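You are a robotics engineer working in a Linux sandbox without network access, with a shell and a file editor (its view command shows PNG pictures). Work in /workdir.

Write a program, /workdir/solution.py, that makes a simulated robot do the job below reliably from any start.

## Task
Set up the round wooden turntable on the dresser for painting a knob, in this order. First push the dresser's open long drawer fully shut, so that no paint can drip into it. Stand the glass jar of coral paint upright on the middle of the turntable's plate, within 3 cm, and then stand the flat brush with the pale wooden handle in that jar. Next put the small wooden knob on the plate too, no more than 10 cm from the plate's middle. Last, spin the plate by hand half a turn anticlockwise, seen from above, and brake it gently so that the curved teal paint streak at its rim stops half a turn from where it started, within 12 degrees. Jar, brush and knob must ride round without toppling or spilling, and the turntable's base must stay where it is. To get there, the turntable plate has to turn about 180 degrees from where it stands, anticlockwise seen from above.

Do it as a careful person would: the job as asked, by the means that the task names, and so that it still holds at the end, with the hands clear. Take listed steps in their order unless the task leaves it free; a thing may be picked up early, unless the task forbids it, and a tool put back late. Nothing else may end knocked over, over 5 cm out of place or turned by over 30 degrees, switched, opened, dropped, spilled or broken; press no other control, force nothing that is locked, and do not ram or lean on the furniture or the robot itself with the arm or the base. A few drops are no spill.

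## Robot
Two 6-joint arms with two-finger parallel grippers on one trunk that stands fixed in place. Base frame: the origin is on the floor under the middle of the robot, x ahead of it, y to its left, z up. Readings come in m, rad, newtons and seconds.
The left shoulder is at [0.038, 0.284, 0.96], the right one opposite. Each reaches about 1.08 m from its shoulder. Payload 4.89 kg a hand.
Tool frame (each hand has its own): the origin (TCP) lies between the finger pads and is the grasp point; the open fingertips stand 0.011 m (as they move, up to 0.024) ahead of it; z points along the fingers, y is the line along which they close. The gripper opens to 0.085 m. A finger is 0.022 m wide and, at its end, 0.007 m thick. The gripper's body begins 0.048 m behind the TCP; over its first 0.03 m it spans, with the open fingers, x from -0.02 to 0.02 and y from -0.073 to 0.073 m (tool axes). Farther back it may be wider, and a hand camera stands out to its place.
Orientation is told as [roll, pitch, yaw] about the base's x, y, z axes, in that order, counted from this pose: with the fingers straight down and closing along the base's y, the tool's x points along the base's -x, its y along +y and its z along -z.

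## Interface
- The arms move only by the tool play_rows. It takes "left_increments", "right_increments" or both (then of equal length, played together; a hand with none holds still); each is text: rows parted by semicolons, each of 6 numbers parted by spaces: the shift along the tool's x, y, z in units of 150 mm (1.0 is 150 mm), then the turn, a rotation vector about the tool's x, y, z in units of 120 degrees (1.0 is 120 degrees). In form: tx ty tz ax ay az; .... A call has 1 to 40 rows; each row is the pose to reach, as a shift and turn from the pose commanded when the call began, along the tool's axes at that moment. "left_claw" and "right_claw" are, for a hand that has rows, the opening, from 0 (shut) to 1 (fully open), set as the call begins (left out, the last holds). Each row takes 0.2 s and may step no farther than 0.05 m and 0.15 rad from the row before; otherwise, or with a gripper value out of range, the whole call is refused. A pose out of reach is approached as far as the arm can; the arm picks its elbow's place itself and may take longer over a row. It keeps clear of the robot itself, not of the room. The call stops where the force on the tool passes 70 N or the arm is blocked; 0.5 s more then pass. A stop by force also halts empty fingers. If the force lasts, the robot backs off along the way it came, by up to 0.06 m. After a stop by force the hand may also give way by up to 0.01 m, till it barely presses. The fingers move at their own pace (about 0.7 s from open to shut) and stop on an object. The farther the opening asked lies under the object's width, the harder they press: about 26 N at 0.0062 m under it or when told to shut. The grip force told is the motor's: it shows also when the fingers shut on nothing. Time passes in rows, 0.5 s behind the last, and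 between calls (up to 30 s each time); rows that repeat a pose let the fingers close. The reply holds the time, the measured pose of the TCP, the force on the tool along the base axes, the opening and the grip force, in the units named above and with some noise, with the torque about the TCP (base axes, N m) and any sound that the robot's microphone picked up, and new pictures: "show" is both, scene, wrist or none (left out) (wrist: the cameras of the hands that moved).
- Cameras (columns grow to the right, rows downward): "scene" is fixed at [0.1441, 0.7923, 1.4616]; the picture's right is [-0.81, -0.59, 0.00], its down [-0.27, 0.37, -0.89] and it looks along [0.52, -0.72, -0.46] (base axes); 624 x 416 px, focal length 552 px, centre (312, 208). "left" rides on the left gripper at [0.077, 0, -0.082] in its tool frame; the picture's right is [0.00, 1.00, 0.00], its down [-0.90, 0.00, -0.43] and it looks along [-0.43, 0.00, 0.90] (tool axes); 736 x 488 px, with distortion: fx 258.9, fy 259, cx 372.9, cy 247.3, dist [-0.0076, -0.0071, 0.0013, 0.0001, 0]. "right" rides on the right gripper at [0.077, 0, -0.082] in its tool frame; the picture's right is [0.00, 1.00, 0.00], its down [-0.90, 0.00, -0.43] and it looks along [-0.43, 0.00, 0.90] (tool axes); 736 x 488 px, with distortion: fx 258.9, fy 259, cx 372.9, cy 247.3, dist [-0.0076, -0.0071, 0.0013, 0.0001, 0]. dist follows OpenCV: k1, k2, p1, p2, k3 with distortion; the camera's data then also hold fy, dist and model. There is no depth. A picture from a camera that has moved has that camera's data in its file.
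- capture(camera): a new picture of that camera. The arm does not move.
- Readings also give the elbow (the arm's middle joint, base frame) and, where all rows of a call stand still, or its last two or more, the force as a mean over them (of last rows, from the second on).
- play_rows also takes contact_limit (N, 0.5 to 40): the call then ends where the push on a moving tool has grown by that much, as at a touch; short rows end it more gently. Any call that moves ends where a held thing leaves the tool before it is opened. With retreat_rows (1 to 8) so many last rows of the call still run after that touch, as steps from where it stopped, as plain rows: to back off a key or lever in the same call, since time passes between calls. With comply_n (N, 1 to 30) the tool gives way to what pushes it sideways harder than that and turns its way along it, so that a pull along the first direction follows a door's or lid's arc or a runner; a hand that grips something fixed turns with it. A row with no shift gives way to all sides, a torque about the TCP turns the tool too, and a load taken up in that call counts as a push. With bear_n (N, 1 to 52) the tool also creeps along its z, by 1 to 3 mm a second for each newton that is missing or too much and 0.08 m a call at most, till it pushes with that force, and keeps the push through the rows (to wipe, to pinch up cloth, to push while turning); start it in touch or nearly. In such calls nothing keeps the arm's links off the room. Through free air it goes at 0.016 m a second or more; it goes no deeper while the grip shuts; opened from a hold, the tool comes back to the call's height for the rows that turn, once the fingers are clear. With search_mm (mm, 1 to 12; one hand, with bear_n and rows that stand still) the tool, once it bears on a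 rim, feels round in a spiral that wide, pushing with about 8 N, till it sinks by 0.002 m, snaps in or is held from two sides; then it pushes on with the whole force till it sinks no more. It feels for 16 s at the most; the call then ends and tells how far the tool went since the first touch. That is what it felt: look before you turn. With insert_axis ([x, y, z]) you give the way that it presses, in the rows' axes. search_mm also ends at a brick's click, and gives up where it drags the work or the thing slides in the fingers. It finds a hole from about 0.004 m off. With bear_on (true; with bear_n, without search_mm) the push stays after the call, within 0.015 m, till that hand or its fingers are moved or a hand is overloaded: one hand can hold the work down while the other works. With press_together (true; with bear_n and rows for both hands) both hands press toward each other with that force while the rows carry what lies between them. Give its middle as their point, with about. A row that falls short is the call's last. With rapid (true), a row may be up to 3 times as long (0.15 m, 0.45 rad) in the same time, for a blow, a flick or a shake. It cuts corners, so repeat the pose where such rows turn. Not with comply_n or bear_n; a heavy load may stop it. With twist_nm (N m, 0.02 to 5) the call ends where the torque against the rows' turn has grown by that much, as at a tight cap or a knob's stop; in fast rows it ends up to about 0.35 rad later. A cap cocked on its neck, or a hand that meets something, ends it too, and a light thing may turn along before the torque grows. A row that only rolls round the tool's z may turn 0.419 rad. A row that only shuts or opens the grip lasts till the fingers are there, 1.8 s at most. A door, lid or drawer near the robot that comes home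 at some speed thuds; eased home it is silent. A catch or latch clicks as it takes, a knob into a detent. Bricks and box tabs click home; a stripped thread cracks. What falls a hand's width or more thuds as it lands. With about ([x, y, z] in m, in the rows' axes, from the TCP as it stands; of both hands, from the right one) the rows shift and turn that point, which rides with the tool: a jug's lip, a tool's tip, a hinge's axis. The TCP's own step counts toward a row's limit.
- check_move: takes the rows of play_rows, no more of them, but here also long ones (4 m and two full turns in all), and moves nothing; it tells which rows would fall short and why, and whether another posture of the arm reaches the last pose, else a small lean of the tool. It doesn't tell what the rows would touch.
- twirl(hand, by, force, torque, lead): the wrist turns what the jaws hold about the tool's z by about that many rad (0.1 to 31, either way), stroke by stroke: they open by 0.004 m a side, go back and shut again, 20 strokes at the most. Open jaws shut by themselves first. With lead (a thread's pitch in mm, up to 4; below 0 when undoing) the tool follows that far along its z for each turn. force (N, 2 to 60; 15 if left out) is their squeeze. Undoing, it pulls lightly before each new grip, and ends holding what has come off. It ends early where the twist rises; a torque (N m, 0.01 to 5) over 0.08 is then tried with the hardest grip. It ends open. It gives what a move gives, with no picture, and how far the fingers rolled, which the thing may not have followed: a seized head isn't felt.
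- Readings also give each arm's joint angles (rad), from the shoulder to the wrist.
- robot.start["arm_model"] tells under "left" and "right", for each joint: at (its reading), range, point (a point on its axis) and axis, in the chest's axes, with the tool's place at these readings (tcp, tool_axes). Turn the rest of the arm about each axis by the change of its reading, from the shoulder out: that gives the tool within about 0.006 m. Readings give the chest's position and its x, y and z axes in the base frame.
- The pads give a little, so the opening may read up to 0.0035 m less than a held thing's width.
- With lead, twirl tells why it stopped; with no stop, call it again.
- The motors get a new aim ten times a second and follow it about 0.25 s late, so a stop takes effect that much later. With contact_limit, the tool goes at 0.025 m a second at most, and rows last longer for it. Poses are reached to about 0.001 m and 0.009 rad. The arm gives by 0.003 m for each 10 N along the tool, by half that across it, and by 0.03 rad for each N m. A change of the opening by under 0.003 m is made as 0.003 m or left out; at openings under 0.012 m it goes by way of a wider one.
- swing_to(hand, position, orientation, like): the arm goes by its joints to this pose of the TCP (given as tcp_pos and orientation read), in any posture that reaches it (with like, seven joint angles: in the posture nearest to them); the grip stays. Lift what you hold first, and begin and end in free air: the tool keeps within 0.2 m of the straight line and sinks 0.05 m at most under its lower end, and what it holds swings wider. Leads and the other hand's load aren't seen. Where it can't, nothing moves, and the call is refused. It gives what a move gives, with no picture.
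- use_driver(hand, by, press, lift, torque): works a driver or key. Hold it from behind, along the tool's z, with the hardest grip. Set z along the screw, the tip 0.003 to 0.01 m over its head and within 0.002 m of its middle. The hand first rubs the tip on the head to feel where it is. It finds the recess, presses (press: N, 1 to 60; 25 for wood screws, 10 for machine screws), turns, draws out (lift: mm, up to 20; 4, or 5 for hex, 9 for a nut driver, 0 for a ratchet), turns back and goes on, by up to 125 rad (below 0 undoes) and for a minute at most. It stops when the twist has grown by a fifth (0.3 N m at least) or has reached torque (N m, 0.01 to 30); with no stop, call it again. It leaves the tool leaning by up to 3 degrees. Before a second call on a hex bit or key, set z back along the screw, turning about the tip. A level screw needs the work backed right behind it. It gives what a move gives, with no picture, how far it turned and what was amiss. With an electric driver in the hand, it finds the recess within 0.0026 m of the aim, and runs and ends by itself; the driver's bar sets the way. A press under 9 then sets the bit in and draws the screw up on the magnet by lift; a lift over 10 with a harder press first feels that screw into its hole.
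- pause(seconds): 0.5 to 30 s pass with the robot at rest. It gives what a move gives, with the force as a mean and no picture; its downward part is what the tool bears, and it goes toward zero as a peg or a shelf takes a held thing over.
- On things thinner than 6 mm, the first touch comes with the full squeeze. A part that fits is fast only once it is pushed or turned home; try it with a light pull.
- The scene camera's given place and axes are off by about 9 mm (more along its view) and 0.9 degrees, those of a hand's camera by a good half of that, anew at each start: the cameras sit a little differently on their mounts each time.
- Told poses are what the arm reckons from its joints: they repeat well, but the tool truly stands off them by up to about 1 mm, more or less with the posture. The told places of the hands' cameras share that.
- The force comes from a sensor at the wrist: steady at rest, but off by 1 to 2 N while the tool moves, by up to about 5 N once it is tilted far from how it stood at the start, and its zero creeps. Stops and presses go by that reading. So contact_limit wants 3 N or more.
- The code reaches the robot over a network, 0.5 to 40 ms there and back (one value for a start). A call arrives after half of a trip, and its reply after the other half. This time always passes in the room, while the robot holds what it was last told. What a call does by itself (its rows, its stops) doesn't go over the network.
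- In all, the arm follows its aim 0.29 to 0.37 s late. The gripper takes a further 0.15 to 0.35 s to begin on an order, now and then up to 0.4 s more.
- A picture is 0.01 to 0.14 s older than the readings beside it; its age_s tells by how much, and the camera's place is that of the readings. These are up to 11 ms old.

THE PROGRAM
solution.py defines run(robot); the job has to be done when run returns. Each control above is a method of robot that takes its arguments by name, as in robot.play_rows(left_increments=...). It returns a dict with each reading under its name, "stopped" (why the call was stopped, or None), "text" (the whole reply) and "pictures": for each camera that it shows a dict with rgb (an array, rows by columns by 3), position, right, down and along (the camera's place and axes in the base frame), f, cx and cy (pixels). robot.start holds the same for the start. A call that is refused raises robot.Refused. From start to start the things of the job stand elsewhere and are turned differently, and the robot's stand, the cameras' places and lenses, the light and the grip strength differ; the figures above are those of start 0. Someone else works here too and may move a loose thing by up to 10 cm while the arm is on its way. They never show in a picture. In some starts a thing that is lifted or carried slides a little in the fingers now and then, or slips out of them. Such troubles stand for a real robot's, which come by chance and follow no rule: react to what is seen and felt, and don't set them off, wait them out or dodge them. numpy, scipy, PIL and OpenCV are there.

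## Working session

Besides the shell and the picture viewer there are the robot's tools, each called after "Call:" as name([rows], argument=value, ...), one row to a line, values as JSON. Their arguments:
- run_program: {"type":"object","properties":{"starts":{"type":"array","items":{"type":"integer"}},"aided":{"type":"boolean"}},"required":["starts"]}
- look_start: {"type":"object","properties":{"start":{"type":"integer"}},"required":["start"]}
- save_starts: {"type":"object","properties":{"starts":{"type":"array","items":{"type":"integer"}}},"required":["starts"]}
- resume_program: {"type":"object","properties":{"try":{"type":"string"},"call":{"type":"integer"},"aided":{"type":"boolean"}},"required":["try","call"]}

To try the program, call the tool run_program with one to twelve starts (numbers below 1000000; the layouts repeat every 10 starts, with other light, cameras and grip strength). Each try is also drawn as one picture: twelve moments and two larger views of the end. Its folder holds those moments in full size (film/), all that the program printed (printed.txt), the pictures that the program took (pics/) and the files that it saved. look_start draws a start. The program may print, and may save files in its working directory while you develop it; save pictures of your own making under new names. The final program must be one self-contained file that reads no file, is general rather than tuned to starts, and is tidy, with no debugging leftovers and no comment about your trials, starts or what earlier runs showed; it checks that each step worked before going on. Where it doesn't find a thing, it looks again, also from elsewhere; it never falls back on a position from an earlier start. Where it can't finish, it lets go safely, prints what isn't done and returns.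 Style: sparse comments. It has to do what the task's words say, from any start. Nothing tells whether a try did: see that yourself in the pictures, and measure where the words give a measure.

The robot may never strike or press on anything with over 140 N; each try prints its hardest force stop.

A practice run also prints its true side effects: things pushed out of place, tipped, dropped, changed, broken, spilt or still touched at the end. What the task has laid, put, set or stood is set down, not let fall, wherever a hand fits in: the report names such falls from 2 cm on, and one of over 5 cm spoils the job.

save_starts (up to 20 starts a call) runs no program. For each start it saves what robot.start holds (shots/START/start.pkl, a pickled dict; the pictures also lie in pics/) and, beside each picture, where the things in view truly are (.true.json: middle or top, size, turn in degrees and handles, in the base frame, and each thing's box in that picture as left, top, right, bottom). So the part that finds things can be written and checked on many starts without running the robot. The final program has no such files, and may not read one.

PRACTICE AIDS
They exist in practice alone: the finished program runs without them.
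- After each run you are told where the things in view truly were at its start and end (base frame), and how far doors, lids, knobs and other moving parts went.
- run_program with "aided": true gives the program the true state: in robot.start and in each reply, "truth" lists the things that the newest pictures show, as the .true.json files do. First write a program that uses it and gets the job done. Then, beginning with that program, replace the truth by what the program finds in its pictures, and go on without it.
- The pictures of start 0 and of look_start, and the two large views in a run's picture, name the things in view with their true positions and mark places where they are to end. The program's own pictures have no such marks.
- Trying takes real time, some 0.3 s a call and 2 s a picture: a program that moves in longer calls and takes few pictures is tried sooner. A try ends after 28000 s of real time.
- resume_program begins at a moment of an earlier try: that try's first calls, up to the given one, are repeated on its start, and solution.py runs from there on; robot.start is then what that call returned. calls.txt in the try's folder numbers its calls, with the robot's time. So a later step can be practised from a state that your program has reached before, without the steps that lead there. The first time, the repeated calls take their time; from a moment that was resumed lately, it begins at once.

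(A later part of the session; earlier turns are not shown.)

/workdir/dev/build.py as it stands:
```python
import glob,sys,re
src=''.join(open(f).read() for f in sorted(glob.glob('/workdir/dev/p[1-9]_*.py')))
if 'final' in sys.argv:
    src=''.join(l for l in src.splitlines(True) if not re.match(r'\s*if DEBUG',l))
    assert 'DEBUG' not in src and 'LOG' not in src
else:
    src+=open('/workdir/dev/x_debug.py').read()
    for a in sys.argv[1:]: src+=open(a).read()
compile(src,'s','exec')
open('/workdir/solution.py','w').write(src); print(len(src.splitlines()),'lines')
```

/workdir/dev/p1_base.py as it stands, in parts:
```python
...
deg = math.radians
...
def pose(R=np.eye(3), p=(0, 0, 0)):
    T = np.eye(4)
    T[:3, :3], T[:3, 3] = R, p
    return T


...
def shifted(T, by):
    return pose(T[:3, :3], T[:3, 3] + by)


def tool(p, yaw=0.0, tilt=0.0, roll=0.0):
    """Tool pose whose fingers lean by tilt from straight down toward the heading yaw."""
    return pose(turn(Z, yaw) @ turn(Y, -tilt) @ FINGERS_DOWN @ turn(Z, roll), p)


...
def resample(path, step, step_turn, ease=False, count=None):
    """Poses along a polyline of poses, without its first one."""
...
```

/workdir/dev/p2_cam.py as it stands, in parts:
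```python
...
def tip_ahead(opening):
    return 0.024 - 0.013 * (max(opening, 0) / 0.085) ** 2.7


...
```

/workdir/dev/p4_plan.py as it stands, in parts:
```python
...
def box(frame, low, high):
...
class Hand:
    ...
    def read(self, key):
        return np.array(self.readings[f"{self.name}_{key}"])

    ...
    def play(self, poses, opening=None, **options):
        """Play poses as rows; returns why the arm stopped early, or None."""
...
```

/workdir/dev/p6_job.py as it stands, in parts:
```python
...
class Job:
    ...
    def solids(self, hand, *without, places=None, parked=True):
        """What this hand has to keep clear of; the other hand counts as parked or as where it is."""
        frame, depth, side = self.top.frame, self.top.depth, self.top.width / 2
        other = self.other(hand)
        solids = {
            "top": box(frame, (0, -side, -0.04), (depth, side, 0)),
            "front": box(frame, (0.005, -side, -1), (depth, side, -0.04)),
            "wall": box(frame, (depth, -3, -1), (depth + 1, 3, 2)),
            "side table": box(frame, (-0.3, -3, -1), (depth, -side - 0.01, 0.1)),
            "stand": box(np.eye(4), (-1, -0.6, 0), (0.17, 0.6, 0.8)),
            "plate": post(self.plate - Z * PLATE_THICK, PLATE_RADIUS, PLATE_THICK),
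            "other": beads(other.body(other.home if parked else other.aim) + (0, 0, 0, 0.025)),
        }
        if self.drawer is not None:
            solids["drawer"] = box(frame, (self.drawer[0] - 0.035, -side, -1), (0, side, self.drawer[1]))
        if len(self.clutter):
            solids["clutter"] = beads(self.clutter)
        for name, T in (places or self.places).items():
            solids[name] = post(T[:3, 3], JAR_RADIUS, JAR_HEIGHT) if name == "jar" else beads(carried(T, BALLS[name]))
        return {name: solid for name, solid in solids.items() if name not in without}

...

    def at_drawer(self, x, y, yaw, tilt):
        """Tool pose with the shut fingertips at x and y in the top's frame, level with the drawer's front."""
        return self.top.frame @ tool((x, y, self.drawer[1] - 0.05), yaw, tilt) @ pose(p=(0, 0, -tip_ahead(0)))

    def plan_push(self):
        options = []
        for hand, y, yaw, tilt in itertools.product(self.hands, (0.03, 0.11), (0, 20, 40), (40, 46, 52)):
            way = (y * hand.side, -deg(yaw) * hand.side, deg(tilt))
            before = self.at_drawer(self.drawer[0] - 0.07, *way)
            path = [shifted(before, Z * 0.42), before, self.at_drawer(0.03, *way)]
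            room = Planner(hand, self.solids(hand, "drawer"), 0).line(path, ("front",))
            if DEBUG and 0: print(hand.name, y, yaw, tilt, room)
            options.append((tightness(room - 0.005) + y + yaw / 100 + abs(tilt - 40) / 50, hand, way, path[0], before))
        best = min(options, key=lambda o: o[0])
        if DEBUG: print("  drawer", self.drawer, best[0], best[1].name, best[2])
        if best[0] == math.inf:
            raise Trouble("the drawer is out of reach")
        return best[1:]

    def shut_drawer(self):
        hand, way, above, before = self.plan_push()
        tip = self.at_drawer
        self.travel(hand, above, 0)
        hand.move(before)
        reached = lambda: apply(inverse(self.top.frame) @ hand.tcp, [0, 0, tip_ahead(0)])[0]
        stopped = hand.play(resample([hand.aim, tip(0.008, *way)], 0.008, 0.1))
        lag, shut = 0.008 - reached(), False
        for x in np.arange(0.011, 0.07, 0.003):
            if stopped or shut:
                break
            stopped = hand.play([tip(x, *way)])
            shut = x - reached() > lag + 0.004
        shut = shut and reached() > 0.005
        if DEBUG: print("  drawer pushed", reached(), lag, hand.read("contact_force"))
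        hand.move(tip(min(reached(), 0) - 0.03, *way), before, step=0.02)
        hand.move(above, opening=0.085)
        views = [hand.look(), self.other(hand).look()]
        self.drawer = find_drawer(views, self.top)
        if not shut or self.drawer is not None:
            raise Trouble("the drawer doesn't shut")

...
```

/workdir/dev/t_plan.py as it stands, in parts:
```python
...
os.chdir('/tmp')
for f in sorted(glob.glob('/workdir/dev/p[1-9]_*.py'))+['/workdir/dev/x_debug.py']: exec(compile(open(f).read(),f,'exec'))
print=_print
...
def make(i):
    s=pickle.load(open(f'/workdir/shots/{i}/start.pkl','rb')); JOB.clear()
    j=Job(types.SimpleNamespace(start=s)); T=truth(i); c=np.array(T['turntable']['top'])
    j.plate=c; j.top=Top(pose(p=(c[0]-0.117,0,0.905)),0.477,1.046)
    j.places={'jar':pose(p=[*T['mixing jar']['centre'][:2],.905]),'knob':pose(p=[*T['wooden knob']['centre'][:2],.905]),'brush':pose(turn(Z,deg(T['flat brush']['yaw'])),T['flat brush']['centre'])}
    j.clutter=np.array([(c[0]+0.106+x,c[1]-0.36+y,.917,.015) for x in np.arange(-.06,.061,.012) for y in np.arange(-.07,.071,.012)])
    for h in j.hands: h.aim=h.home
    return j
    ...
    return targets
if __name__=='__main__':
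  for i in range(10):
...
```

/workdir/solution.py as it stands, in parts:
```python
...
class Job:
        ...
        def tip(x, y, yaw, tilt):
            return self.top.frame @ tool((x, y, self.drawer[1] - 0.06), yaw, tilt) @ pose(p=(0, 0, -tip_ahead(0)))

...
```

View /workdir/runs/007_start3/film.png

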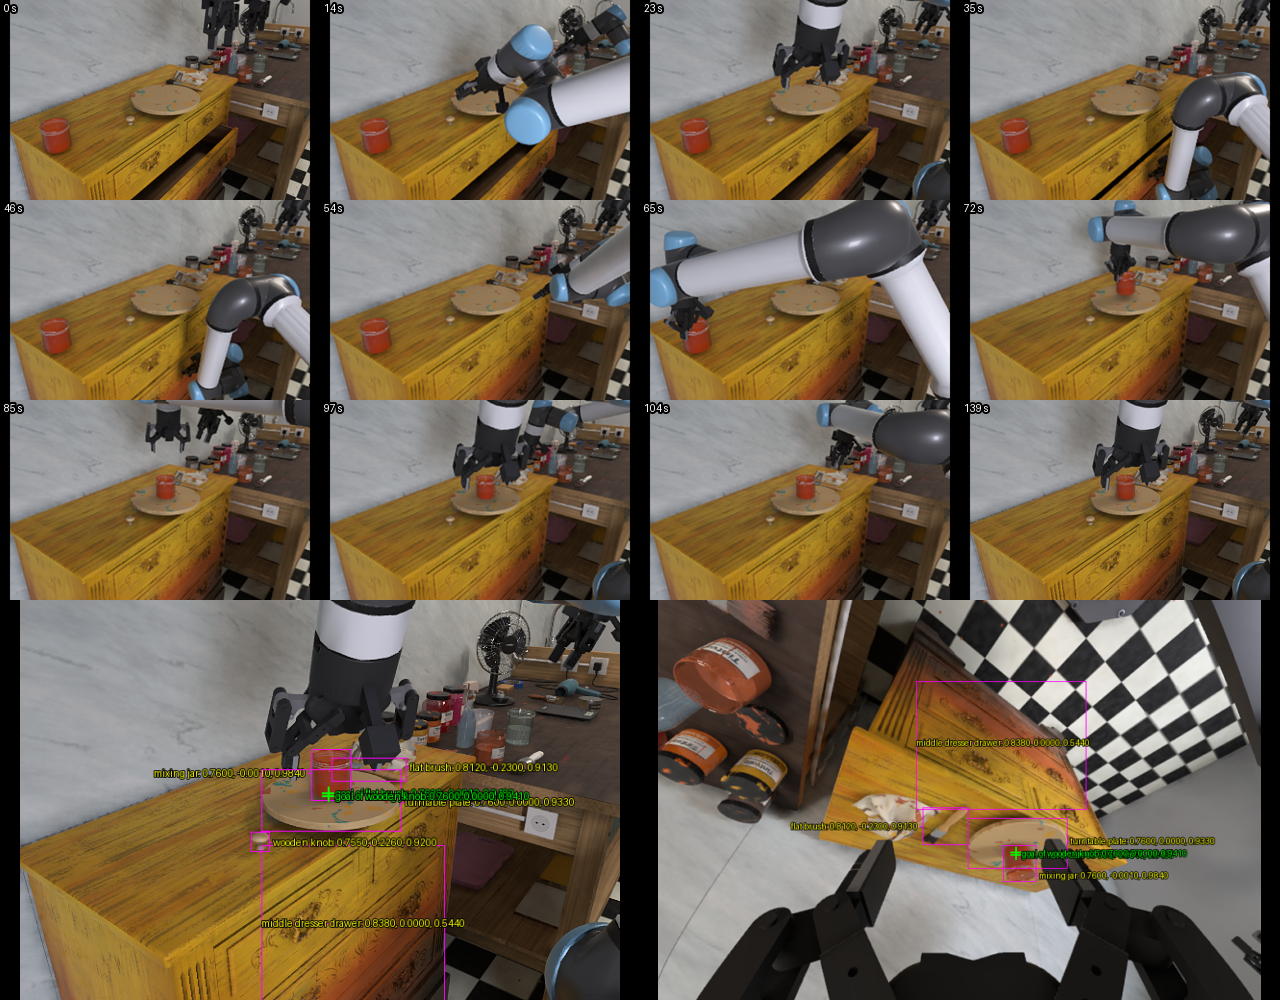

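```bash
cd /workdir/dev; python3 - <<'E'
s=open('p6_job.py').read()
s=s.replace('''        return self.top.frame @ tool((x, y, self.drawer[1] - 0.05), yaw, tilt) @ pose(p=(0, 0, -tip_ahead(0)))
''','''        tilt = np.interp(x, (self.drawer[0] - 0.04, 0), (first_tilt, deg(38)))
        return self.top.frame @ tool((x, y, self.drawer[1] - 0.05), yaw, tilt) @ pose(p=(0, 0, -tip_ahead(0)))
''').replace("def at_drawer(self, x, y, yaw, tilt):","def at_drawer(self, x, y, yaw, first_tilt):")
s=s.replace("(0.03, 0.11), (0, 20, 40), (40, 46, 52))","(0.02, 0.08), (0, 25), (38, 30, 22, 16))")
s=s.replace("path = [shifted(before, Z * 0.42), before, self.at_drawer(0.03, *way)]","path = [shifted(before, Z * 0.45), before, *(self.at_drawer(x, *way) for x in (-0.07, -0.035, 0, 0.02))]")
s=s.replace("box(frame, (0.005, -side, -1)","box(frame, (0.012, -side, -1)")
s=s.replace("abs(tilt - 40) / 50","(38 - tilt) / 50")
s=s.replace("stopped = hand.play(resample([hand.aim, tip(0.008, *way)], 0.008, 0.1))","stopped = hand.play([tip(x, *way) for x in np.arange(0.011, self.drawer[0] - 0.07, -0.007)[::-1]])")
s=s.replace("lag, shut = 0.008 - reached(), False","lag, shut = 0.011 - reached(), False").replace("np.arange(0.011, 0.07, 0.003)","np.arange(0.014, 0.07, 0.003)")
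open('p6_job.py','w').write(s)
E
cat > t5.py <<'E'
exec(open('/workdir/dev/t_plan.py').read().split("if __name__")[0].replace("compile(open(f).read()","compile(open(f).read().replace('DEBUG and 0','DEBUG')"))
for i in (6,0,5):
  j=make(i); j.drawer=np.array([-0.055,-0.265]); j.plan_push()
E
python3 t5.py | grep -v "^right\|0.08 "; python3 build.py
```

```text
left 0.02 0 38 -0.002011738475433844
left 0.02 0 30 -0.0009177023464535111
left 0.02 0 22 0.008995458207884215
left 0.02 0 16 0.026640855729960576
left 0.02 25 38 -0.010535202927762027
left 0.02 25 30 -0.0018773358561598383
left 0.02 25 22 0.013936825362255927
left 0.02 25 16 0.019979263815328982
  drawer [-0.055 -0.265] 0.6721165283928157 left (0.02, -0.0, 0.2792526803190927)
left 0.02 0 38 0.0032638361348946085
left 0.02 0 30 0.026640855729960576
left 0.02 0 22 0.026640855729960576
left 0.02 0 16 0.026640855729960576
left 0.02 25 38 0.016487144971844163
left 0.02 25 30 0.019979263815329038
left 0.02 25 22 0.019979263815329038
left 0.02 25 16 0.019979263815329038
  drawer [-0.055 -0.265] 0.3921165283928157 left (0.02, -0.0, 0.5235987755982988)
left 0.02 0 38 0.026640855729960576
left 0.02 0 30 0.026640855729960576
left 0.02 0 22 0.026640855729960576
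left 0.02 0 16 0.026640855729960576
left 0.02 25 38 0.019979263815329038
left 0.02 25 30 0.019979263815329038
left 0.02 25 22 0.019979263815329038
left 0.02 25 16 0.019979263815329038
  drawer [-0.055 -0.265] 0.23211652839281569 left (0.02, -0.0, 0.6632251157578453)
1564 lines
```

Call:
run_program(starts=[0,3,6], aided=true)

```text
start 0: the program ran to its end; ended at 48 s after 28 calls; force stops 0; side effects: none; picture: runs/008_start0/film.png
truly, at the start (base frame, m): middle dresser drawer middle [0.688, 0.0, 0.544], slid to 0.1 (shut 0.0, open 0.3); mixing jar middle [1.026, 0.295, 0.948], turned 147.0 degrees; turntable top [0.71, 0.0, 0.941], turned -90.0 degrees; flat brush middle [0.97, -0.151, 0.913], turned -37.0 degrees; wooden knob middle [0.769, 0.457, 0.92], turned -159.0 degrees; turntable plate middle [0.71, 0.0, 0.933], turned to -0.0 degrees (shut 0.0, open 360.0)
truly, at the end (base frame, m): middle dresser drawer middle [0.788, 0.0, 0.544], slid to -0.0 (shut 0.0, open 0.3); mixing jar middle [1.026, 0.295, 0.948], turned 147.0 degrees; turntable top [0.71, 0.0, 0.941], turned -90.0 degrees; flat brush middle [0.97, -0.151, 0.913], turned -37.0 degrees; wooden knob middle [0.769, 0.457, 0.92], turned -159.0 degrees; turntable plate middle [0.71, 0.0, 0.933], turned to -0.0 degrees (shut 0.0, open 360.0)
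truly, parts that move: middle dresser drawer slides from 0 (shut) to 300 (open) mm: 100 at the start, -0 to 100 on the way, -0 at the end; turntable plate turns from 0 (shut) to 360 (open) degrees: -0 at the start, -0 to -0 on the way, -0 at the end; left top drawer pull turns from 0 (shut) to 100 (open) degrees: 0 at the start, 0 to 0 on the way, 0 at the end; right top drawer pull turns from 0 (shut) to 100 (open) degrees: 0 at the start, 0 to 0 on the way, 0 at the end; left top dresser drawer slides from 0 (shut) to 300 (open) mm: 0 at the start, 0 to 0 on the way, 0 at the end; right top dresser drawer slides from 0 (shut) to 300 (open) mm: 0 at the start, 0 to 0 on the way, 0 at the end; right middle drawer pull turns from 0 (shut) to 100 (open) degrees: 0 at the start, 0 to 0 on the way, 0 at the end
330 0.16 [  4.4  -0.3   2.2 -10.9   6.9   5.8   1.7   0.3  -0.2   1.   -6.1   1.3 904.7]
1077 0.11 [  4.3  -0.4   2.3 -10.9   6.9   5.3   1.8   0.7  -0.1   1.6  -6.3   0.9 904.4]
1361 0.13 [  4.5  -0.5   2.3 -11.    6.5   4.8   2.1   0.8  -0.    1.9  -6.7   0.6 904.4]
Stopped: the jar is out of reach. Not done: stand the jar on the plate, stand the brush in the jar, put the knob on the plate, spin the plate half a turn.

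start 3: the program ran to its end; ended at 189 s after 106 calls; force stops 0; side effects: none; picture: runs/008_start3/film.png
truly, at the start (base frame, m): middle dresser drawer middle [0.738, 0.0, 0.544], slid to 0.1 (shut 0.0, open 0.3); mixing jar middle [0.833, 0.479, 0.948], turned 74.0 degrees; turntable top [0.76, 0.0, 0.941], turned -90.0 degrees; flat brush middle [0.812, -0.23, 0.913], turned 0.0 degrees; wooden knob middle [0.755, 0.226, 0.92], turned 65.0 degrees; turntable plate middle [0.76, 0.0, 0.933], turned to -0.0 degrees (shut 0.0, open 360.0)
truly, at the end (base frame, m): middle dresser drawer middle [0.838, 0.0, 0.544], slid to -0.0 (shut 0.0, open 0.3); mixing jar middle [0.759, 0.001, 0.984], turned -139.0 degrees; turntable top [0.76, 0.0, 0.941], turned 91.0 degrees; flat brush middle [0.73, -0.022, 1.034], turned 38.0 degrees; wooden knob middle [0.828, -0.04, 0.956], turned -130.0 degrees; turntable plate middle [0.76, 0.0, 0.933], turned to 180.5 degrees (shut 0.0, open 360.0)
truly, parts that move: middle dresser drawer slides from 0 (shut) to 300 (open) mm: 100 at the start, -0 to 100 on the way, -0 at the end; turntable plate turns from 0 (shut) to 360 (open) degrees: -0 at the start, -0.1 to 180.5 on the way, 180.5 at the end; right top drawer pull turns from 0 (shut) to 100 (open) degrees: 0 at the start, 0 to 0 on the way, 0 at the end; left top drawer pull turns from 0 (shut) to 100 (open) degrees: 0 at the start, 0 to 0 on the way, 0 at the end; right top dresser drawer slides from 0 (shut) to 300 (open) mm: 0 at the start, 0 to 0 on the way, 0 at the end; left top dresser drawer slides from 0 (shut) to 300 (open) mm: 0 at the start, 0 to 0 on the way, 0 at the end; right middle drawer pull turns from 0 (shut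) to 100 (open) degrees: 0 at the start, 0 to 0 on the way, 0 at the end; right bottom drawer pull turns from 0 (shut) to 100 (open) degrees: 0 at the start, 0 to 0 on the way, 0 at the end
240 0.14 [ -1.1   5.9  -2.3  -9.4   4.8  -8.6  -1.2   0.8  -5.2 -11.6  -2.3   4.7 904.3]
812 0.12 [ -0.9   5.8  -2.4  -9.6   4.4  -8.5  -2.1   0.5  -4.9 -11.9  -1.1   5.5 904.4]
1187 0.15 [ -0.7   6.   -2.5  -9.4   4.   -8.8  -2.1   0.6  -4.9 -11.8  -1.3   5.7 904.5]
angle left 180.0
angle left -1.0

start 6: the program ran to its end; ended at 186 s after 118 calls; force stops 0; side effects: none; picture: runs/008_start6/film.png
truly, at the start (base frame, m): middle dresser drawer middle [0.638, 0.0, 0.544], slid to 0.1 (shut 0.0, open 0.3); mixing jar middle [0.803, 0.405, 0.948], turned 0.0 degrees; turntable top [0.66, 0.0, 0.941], turned -90.0 degrees; flat brush middle [0.836, -0.059, 0.913], turned -99.0 degrees; wooden knob middle [0.783, 0.316, 0.92], turned 74.0 degrees; turntable plate middle [0.66, 0.0, 0.933], turned to -0.0 degrees (shut 0.0, open 360.0)
truly, at the end (base frame, m): middle dresser drawer middle [0.738, 0.0, 0.544], slid to -0.0 (shut 0.0, open 0.3); mixing jar middle [0.662, -0.001, 0.984], turned -32.0 degrees; turntable top [0.66, 0.0, 0.941], turned -88.0 degrees; flat brush middle [0.836, -0.059, 0.913], turned -99.0 degrees; turntable plate middle [0.66, 0.0, 0.933], turned to 2.0 degrees (shut 0.0, open 360.0); cotton rag middle [0.766, -0.361, 0.916], its own corners [[0.784, -0.351, 0.907], [0.872, -0.413, 0.906], [0.732, -0.476, 0.933], [0.66, -0.272, 0.908]], 52% lying open
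truly, parts that move: middle dresser drawer slides from 0 (shut) to 300 (open) mm: 100 at the start, -0 to 100 on the way, -0 at the end; turntable plate turns from 0 (shut) to 360 (open) degrees: -0 at the start, -0 to 2 on the way, 2 at the end; right top drawer pull turns from 0 (shut) to 100 (open) degrees: 0 at the start, 0 to 0 on the way, 0 at the end; left top drawer pull turns from 0 (shut) to 100 (open) degrees: 0 at the start, 0 to 0 on the way, 0 at the end; right top dresser drawer slides from 0 (shut) to 300 (open) mm: 0 at the start, 0 to 0 on the way, 0 at the end; left top dresser drawer slides from 0 (shut) to 300 (open) mm: 0 at the start, 0 to 0 on the way, 0 at the end; right middle drawer pull turns from 0 (shut) to 100 (open) degrees: 0 at the start, 0 to 0 on the way, 0 at the end
305 0.16 [  1.8  -4.8   8.6   1.6  -0.6  -0.9  -5.3  -6.   -9.   -2.3  -5.9  11.1 905.2]
1170 0.12 [  1.6  -4.8   8.6   2.   -0.2  -1.1  -5.1  -6.3  -9.   -2.4  -6.3  11.7 905.1]
1466 0.14 [  1.7  -4.8   8.5   2.1  -0.2  -1.2  -5.1  -6.2  -9.   -2.1  -6.2  11.7 905.1]
Stopped: the brush can't be gripped. Not done: stand the brush in the jar, put the knob on the plate, spin the plate half a turn.
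```

```bash
cd /workdir/runs; cp ../solution.py /tmp/v1.py; sed -n '/Done: look/,$p' 008_start0/trace.txt | cut -c1-190 | tail -42; echo; sed -n '/Done: stand the jar/,$p' 008_start3/trace.txt | cut -c1-170
```

```text
Done: look over the dresser
  drawer [-0.052 -0.25 ] 0.392 left (0.02, -0.0, 0.5235987755982988)
     . l 22.4 [0.4607 0.0194 1.0753] [ 2.2 -1.2  0.7] 0.0  
     . l 25.4 [0.4603 0.0199 0.6259] [ 1.7 -1.5  0.5] 0.0  
     . l 29.8 [0.5841 0.0198 0.623 ] [-16.   -2.1   0.8] 0.0  
     . l 30.6 [0.587  0.0195 0.623 ] [-16.2  -1.3   1.1] 0.0  
     . l 31.4 [0.5908 0.0197 0.623 ] [-16.1  -1.4   0.7] 0.0  
     . l 32.2 [0.5917 0.0198 0.623 ] [-20.3  -2.2   1.7] 0.0  
     . l 33.0 [0.5918 0.0198 0.6231] [-28.9  -1.9   2.7] 0.0  
  drawer pushed 0.011 0.007 [-28.9  -1.9   2.7]
     . l 35.2 [0.4594 0.0203 0.6259] [ 2.2 -1.7  0.6] 0.0  
     . l 38.2 [0.4605 0.0195 1.0759] [ 2.5 -1.7  0.5] 0.0851  
    pic 10 left ['run', 'run', 'shut_drawer']
    pic 11 right ['run', 'run', 'shut_drawer']
Done: shut the drawer
  PLAN jar None
Traceback (most recent call last):
  File "solution.py", line 1511, in run
    steps[0][1]()
    ~~~~~~~~~~~^^
  File "solution.py", line 1394, in set_jar
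    raise Trouble("the jar is out of reach")
<run_path>.Trouble: the jar is out of reach
Stopped: the jar is out of reach. Not done: stand the jar on the plate, stand the brush in the jar, put the knob on the plate, spin the plate half a turn.
     . l 47.5 [0.4399 0.4199 1.2005] [ 1.3 -2.  -0.5] 0.0851  
  cpu 13.077

Done: stand the jar on the plate
  PLAN brush right cost 1.42 grip 0.10 tilt 15 yaw 1 open 0.047 held [-0.049  0.     0.02 ] -> tilt 56 yaw 36 [0.788 0.017 1.051] 61
     . l 78.7 [0.4403 0.4197 1.1998] [ 0.4 -0.1 -0.4] 0.0851  
     . r 81.8 [ 0.7423 -0.2298  1.0452] [-0.8  1.2 -0.6] 0.0474  
    pic 17 right ['bring', 'pick', 'recheck']
   refine brush [0.959  0.946  0.6094 0.3327] [1.     1.0001 0.9995 0.9993]
  FOUND brush [ 0.811 -0.231  0.913] 0 0 err [-1. -1.  0.] true yaw/tilt 0.0 0 pic 17
     . r 83.5 [ 0.7613 -0.229   0.9678] [-0.8  0.3 -0.1] 0.0474  
    pic 18 right ['bring', 'pick', 'recheck']
   refine brush [0.9618 0.9738 0.3884 0.022 ] [0.9982 0.975  0.9897 0.9864]
  FOUND brush [ 0.811 -0.231  0.913] 0 0 err [-1. -1.  0.] true yaw/tilt 0.0 0 pic 18
     . r 84.6 [ 0.7612 -0.229   0.9677] [-0.7  0.3 -0.2] 0.0474  
     . r 87.1 [ 0.7631 -0.2312  0.9332] [-0.9  0.9 -0.2] 0.0474  
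     . r 89.2 [ 0.7631 -0.2313  0.9333] [-1.   1.  -0.2] 0.0262  
     . r 91.1 [ 0.7622 -0.2316  0.9778] [-0.8  0.1 -0.6] 0.0262  
     . r 99.8 [0.7816 0.015  1.2145] [-1.8  1.8 -2. ] 0.0262  
     . r 100.9 [0.7836 0.0157 1.2092] [-1.5  1.1 -1.5] 0.0262  
    pic 19 right ['bring', 'put', 'check_hold']
  FOUND brush [0.786 0.017 1.156] -143 71 err [-0. -1.  1.] true yaw/tilt -143.0 72 pic 19
     . r 101.8 [0.7851 0.0157 1.2092] [-1.4  0.6 -1.1] 0.0262  
     . r 106.3 [0.7859 0.016  1.1155] [-1.9  0.5 -1.5] 0.0262  
     . r 108.8 [0.7857 0.016  1.1028] [-1.   2.6 -0.9] 0.0262 stopped in row 10 (right hand): the force on the tool changed by as much as 
  set down brush [ 0.      0.     -0.9836]
     . r 110.1 [0.7857 0.0159 1.1029] [-1.2  2.  -1.2] 0.0467  
     . r 112.8 [ 0.7182 -0.0328  1.1892] [-1.6  1.5 -2.1] 0.0467  
     . l 116.4 [0.6619 0.1226 1.1837] [-0.4  0.6  0.2] 0.0851  
    pic 20 left ['stand_brush', 'inspect', 'watch']
     . r 122.2 [ 0.6604 -0.1209  1.1835] [ 0.   1.3 -0.5] 0.0848  
    pic 21 right ['stand_brush', 'inspect', 'watch']
   spot on plate jar 0.735
   refine jar [0.9396] [0.7189]
  FOUND jar [0.76  0.001 0.984] 0 0 err [-1.  2. -0.] true yaw/tilt 40.0 0 pic 21
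   brush in jar 36.0 38.0 [0.7891 0.0223 1.0352] [0.9251] [0.8031]
  FOUND brush [0.789 0.022 1.035] -145 52 err [-1.  0.  1.] true yaw/tilt -142.0 52 pic 21
Done: stand the brush in the jar
  PLAN knob left cost 0.29 grip 0.00 tilt 20 yaw -6 open 0.06 held [-0.003  0.     0.028] -> tilt 20 yaw -21 [0.692 0.04  0.941] 5
     . r 125.2 [ 0.4394 -0.4195  1.1985] [-0.9  0.6 -0.8] 0.0848  
     . l 128.0 [0.7254 0.23   1.0525] [-0.1 -0.4 -0.6] 0.0605  
    pic 22 left ['bring', 'pick', 'recheck']
   refine knob [0.9513] [1.0003]
  FOUND knob [0.755 0.227 0.92 ] 0 0 err [0. 1. 0.] true yaw/tilt 65.0 0 pic 22
     . l 129.7 [0.753  0.2268 0.9783] [ 0.3  0.1 -0.5] 0.0605  
    pic 23 left ['bring', 'pick', 'recheck']
   refine knob [0.9123] [1.0003]
  FOUND knob [0.756 0.227 0.92 ] 0 0 err [1. 1. 0.] true yaw/tilt 65.0 0 pic 23
     . l 130.7 [0.7527 0.2271 0.978 ] [ 0.   0.  -0.2] 0.0605  
     . l 133.8 [0.7528 0.227  0.9328] [ 0.5 -0.2 -0.4] 0.0605  
     . l 135.9 [0.7528 0.227  0.9328] [ 0.4 -0.3 -0.2] 0.0339  
     . l 137.0 [0.753  0.227  0.9444] [ 0.4  0.2 -1.3] 0.0339  
     . l 140.2 [0.6898 0.0408 0.9888] [ 0.4  0.5 -1. ] 0.0339  
    pic 24 left ['bring', 'put', 'check_hold']
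  FOUND knob [0.692 0.04  0.976] -15 0 err [0. 0. 0.] true yaw/tilt 50.0 0 pic 24
     . l 141.2 [0.6899 0.041  0.9889] [ 0.4  0.5 -0.6] 0.0339  
     . l 142.2 [0.69   0.0411 0.9813] [ 0.5  0.  -0.3] 0.0339  
     . l 144.6 [0.6899 0.041  0.9687] [ 0.6 -0.2  0.6] 0.0339 stopped in row 9 (left hand): the force on the tool changed by as much as w 
  set down knob [ 0.      0.     -0.9836]
     . l 146.0 [0.6899 0.041  0.9687] [ 0.5  0.  -0.3] 0.0602  
     . l 148.7 [0.6644 0.0509 1.0901] [ 0.4  0.1 -1. ] 0.0602  
     . l 150.2 [0.6611 0.1218 1.1842] [ 0.   0.2 -0.4] 0.0851  
    pic 25 left ['set_knob', 'inspect', 'watch']
     . r 153.1 [ 0.6595 -0.1196  1.183 ] [-0.8  0.  -0.9] 0.0848  
    pic 26 right ['set_knob', 'inspect', 'watch']
   knob on plate 0.707
  FOUND knob [0.691 0.038 0.956] 0 0 err [-1. -2.  0.] true yaw/tilt 50.0 0 pic 26
Done: put the knob on the plate
    pic 27 left ['spin_plate', 'inspect', 'watch']
     . r 154.0 [ 0.6607 -0.1213  1.1838] [-1.1  0.4  0. ] 0.0848  
    pic 28 right ['spin_plate', 'inspect', 'watch']
   marks 0 0.972 0.152
angle left 180.0
  stroke 180.0 0.2 right [0.6927 0.111  0.9649]
     . l 157.1 [0.4401 0.4187 1.2001] [ 0.7 -0.1  0.2] 0.0851  
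     . r 160.6 [0.6888 0.1191 1.0346] [-0.9  0.7  0.1] 0.0  
     . r 161.9 [0.6936 0.1111 0.9799] [-0.4  0.9  0.1] 0.0  
     . r 164.3 [0.6938 0.111  0.967 ] [-1.4  0.5  1.8] 0.0 stopped in row 10 (right hand): the force on the tool changed by as much as 
     . r 165.6 [0.694  0.1111 0.967 ] [-0.9  0.4  6.3] 0.0  
     . r 174.3 [ 0.8268 -0.1102  0.9673] [-0.3 -0.1  6.3] 0.0  
     . r 175.8 [ 0.8266 -0.11    0.9788] [ 0.2  0.6 -0.3] 0.0  
     . r 177.1 [ 0.8306 -0.118   1.0382] [-0.4  0.1 -0.6] 0.0  
     . l 180.6 [0.6608 0.1218 1.1841] [0.  0.5 0. ] 0.0851  
    pic 29 left ['spin_plate', 'inspect', 'watch']
     . r 183.2 [ 0.6612 -0.1225  1.1844] [-1.3  0.  -1.3] 0.0848  
    pic 30 right ['spin_plate', 'inspect', 'watch']
   marks 181 0.98 0.146
angle left -1.0
   spot on plate jar 0.672
   refine jar [0.9402] [0.7189]
  FOUND jar [ 0.756 -0.003  0.984] 0 0 err [-3. -4. -0.] true yaw/tilt -139.0 0 pic 30
   brush in jar 222.0 38.0 [ 0.7318 -0.0304  1.0361] [1.0008] [0.9984]
  FOUND brush [ 0.732 -0.03   1.036] 31 52 err [ 2. -8.  2.] true yaw/tilt 38.0 52 pic 30
   knob on plate 0.679
  FOUND knob [ 0.831 -0.042  0.956] 0 0 err [ 3. -2.  0.] true yaw/tilt -130.0 0 pic 30
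Done: spin the plate half a turn
     . l 186.3 [0.4401 0.4198 1.2002] [ 1.   0.  -0.5] 0.0851  
     . r 189.0 [ 0.4399 -0.4198  1.2017] [-1.3  0.4 -0.7] 0.0851  
  cpu 9.952
```

```bash
cd /workdir/runs; sed -n '/Done: stand the jar/,$p' 008_start6/trace.txt | cut -c1-170 | head -60
```

```text
Done: stand the jar on the plate
  PLAN brush left cost 3.37 grip 1.50 tilt 30 yaw -98 open 0.036 held [-0.083  0.     0.02 ] -> tilt 41 yaw -10 [ 0.693 -0.007  1.052] 35
     . r 76.1 [ 0.4399 -0.4195  1.2009] [ 0.5 -0.8 -1.9] 0.0852  
     . l 78.9 [0.8558 0.0655 1.0387] [0.2 0.7 1.2] 0.0365  
    pic 17 left ['bring', 'pick', 'recheck']
   refine brush [ 0.945   0.8288  0.4341 -0.3639] [0.9998 0.9996 1.0003 1.001 ]
  FOUND brush None ([0.836, -0.059, 0.913], -99.0, 0)
     . l 82.5 [0.4403 0.2506 1.2396] [0.1 0.7 0.3] 0.0852  
    pic 18 left ['search', '<genexpr>', 'tour']
     . r 84.2 [ 0.4401 -0.2492  1.2412] [ 0.2 -0.9 -2.8] 0.0852  
    pic 19 right ['search', '<genexpr>', 'tour']
     . l 86.2 [0.6202 0.1997 1.1595] [0.1 0.6 0. ] 0.0852  
    pic 20 left ['search', '<genexpr>', 'tour']
     . r 88.2 [ 0.62   -0.1993  1.1599] [-0.8  0.6 -0.7] 0.0852  
    pic 21 right ['search', '<genexpr>', 'tour']
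   spot brush 0.713
   refine brush [0.8514 0.7615 0.6956 0.7306] [0.8047 0.7381 0.77   0.9663]
  FOUND brush [ 0.836 -0.057  0.914] -99 0 err [0. 2. 1.] true yaw/tilt -99.0 0 pic 21
  PLAN brush left cost 3.33 grip 1.50 tilt 30 yaw -99 open 0.036 held [-0.083  0.     0.02 ] -> tilt 41 yaw -10 [ 0.693 -0.007  1.052] 34
     . r 92.3 [ 0.4397 -0.4197  1.2011] [ 0.8 -0.5 -2.4] 0.0852  
     . l 96.2 [0.856  0.0646 1.0386] [0.1 0.4 1.3] 0.0365  
    pic 22 left ['bring', 'pick', 'recheck']
   refine brush [ 0.9494  0.8281  0.4434 -0.2828] [0.9997 1.     1.0002 0.9992]
  FOUND brush None ([0.836, -0.059, 0.913], -99.0, 0)
     . l 99.9 [0.4397 0.2504 1.24  ] [0.3 0.7 0.2] 0.0852  
    pic 23 left ['search', '<genexpr>', 'tour']
     . r 101.6 [ 0.4408 -0.2496  1.2405] [ 0.  -0.7 -2.4] 0.0852  
    pic 24 right ['search', '<genexpr>', 'tour']
     . l 103.7 [0.6203 0.2003 1.1597] [-0.4  0.9  0. ] 0.0852  
    pic 25 left ['search', '<genexpr>', 'tour']
     . r 105.6 [ 0.6199 -0.1999  1.1606] [-0.6  0.1 -0.5] 0.0852  
    pic 26 right ['search', '<genexpr>', 'tour']
   spot brush 0.727
   refine brush [0.8733 0.7479 0.7113 0.7399] [0.8188 0.7662 0.8019 0.9763]
  FOUND brush [ 0.837 -0.058  0.914] -99 0 err [1. 1. 1.] true yaw/tilt -99.0 0 pic 26
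  PLAN brush left cost 3.32 grip 1.50 tilt 30 yaw -99 open 0.036 held [-0.083  0.     0.02 ] -> tilt 41 yaw -10 [ 0.693 -0.007  1.052] 35
     . r 109.7 [ 0.4398 -0.4193  1.2008] [ 0.9 -1.  -2.2] 0.0852  
     . l 113.6 [0.8558 0.0643 1.0386] [0.4 1.4 0.8] 0.0365  
    pic 27 left ['bring', 'pick', 'recheck']
   refine brush [ 0.945   0.8324  0.4212 -0.3013] [1.0004 0.9999 1.     0.9981]
  FOUND brush None ([0.836, -0.059, 0.913], -99.0, 0)
     . l 117.1 [0.4408 0.2505 1.2398] [0.2 0.8 0.5] 0.0852  
    pic 28 left ['search', '<genexpr>', 'tour']
     . r 118.8 [ 0.4404 -0.2496  1.2403] [-0.6 -0.3 -1.9] 0.0852  
    pic 29 right ['search', '<genexpr>', 'tour']
     . l 120.9 [0.6205 0.1998 1.1592] [ 0.2  0.8 -0.1] 0.0852  
    pic 30 left ['search', '<genexpr>', 'tour']
     . r 122.7 [ 0.6198 -0.1995  1.1601] [-0.8  0.1 -0.3] 0.0852  
    pic 31 right ['search', '<genexpr>', 'tour']
   spot brush 0.741
   refine brush [0.8757 0.7619 0.7194 0.7526] [0.7928 0.7245 0.7814 0.9717]
  FOUND brush [ 0.836 -0.057  0.914] -99 0 err [0. 2. 1.] true yaw/tilt -99.0 0 pic 31
  PLAN brush left cost 3.50 grip 1.50 tilt 30 yaw -99 open 0.036 held [-0.083  0.     0.02 ] -> tilt 41 yaw -10 [ 0.693 -0.007  1.052] 35
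     . r 126.8 [ 0.4397 -0.4192  1.2015] [ 1.3 -0.1 -2.5] 0.0852  
     . l 130.7 [0.8548 0.0643 1.0384] [0.2 0.8 0.8] 0.0365  
    pic 32 left ['bring', 'pick', 'recheck']
   refine brush [ 0.9445  0.8425  0.4255 -0.2703] [0.9995 0.9998 0.9995 0.9992]
  FOUND brush None ([0.836, -0.059, 0.913], -99.0, 0)
     . l 134.3 [0.4398 0.2504 1.2398] [0.2 0.8 1. ] 0.0852  
    pic 33 left ['search', '<genexpr>', 'tour']
```

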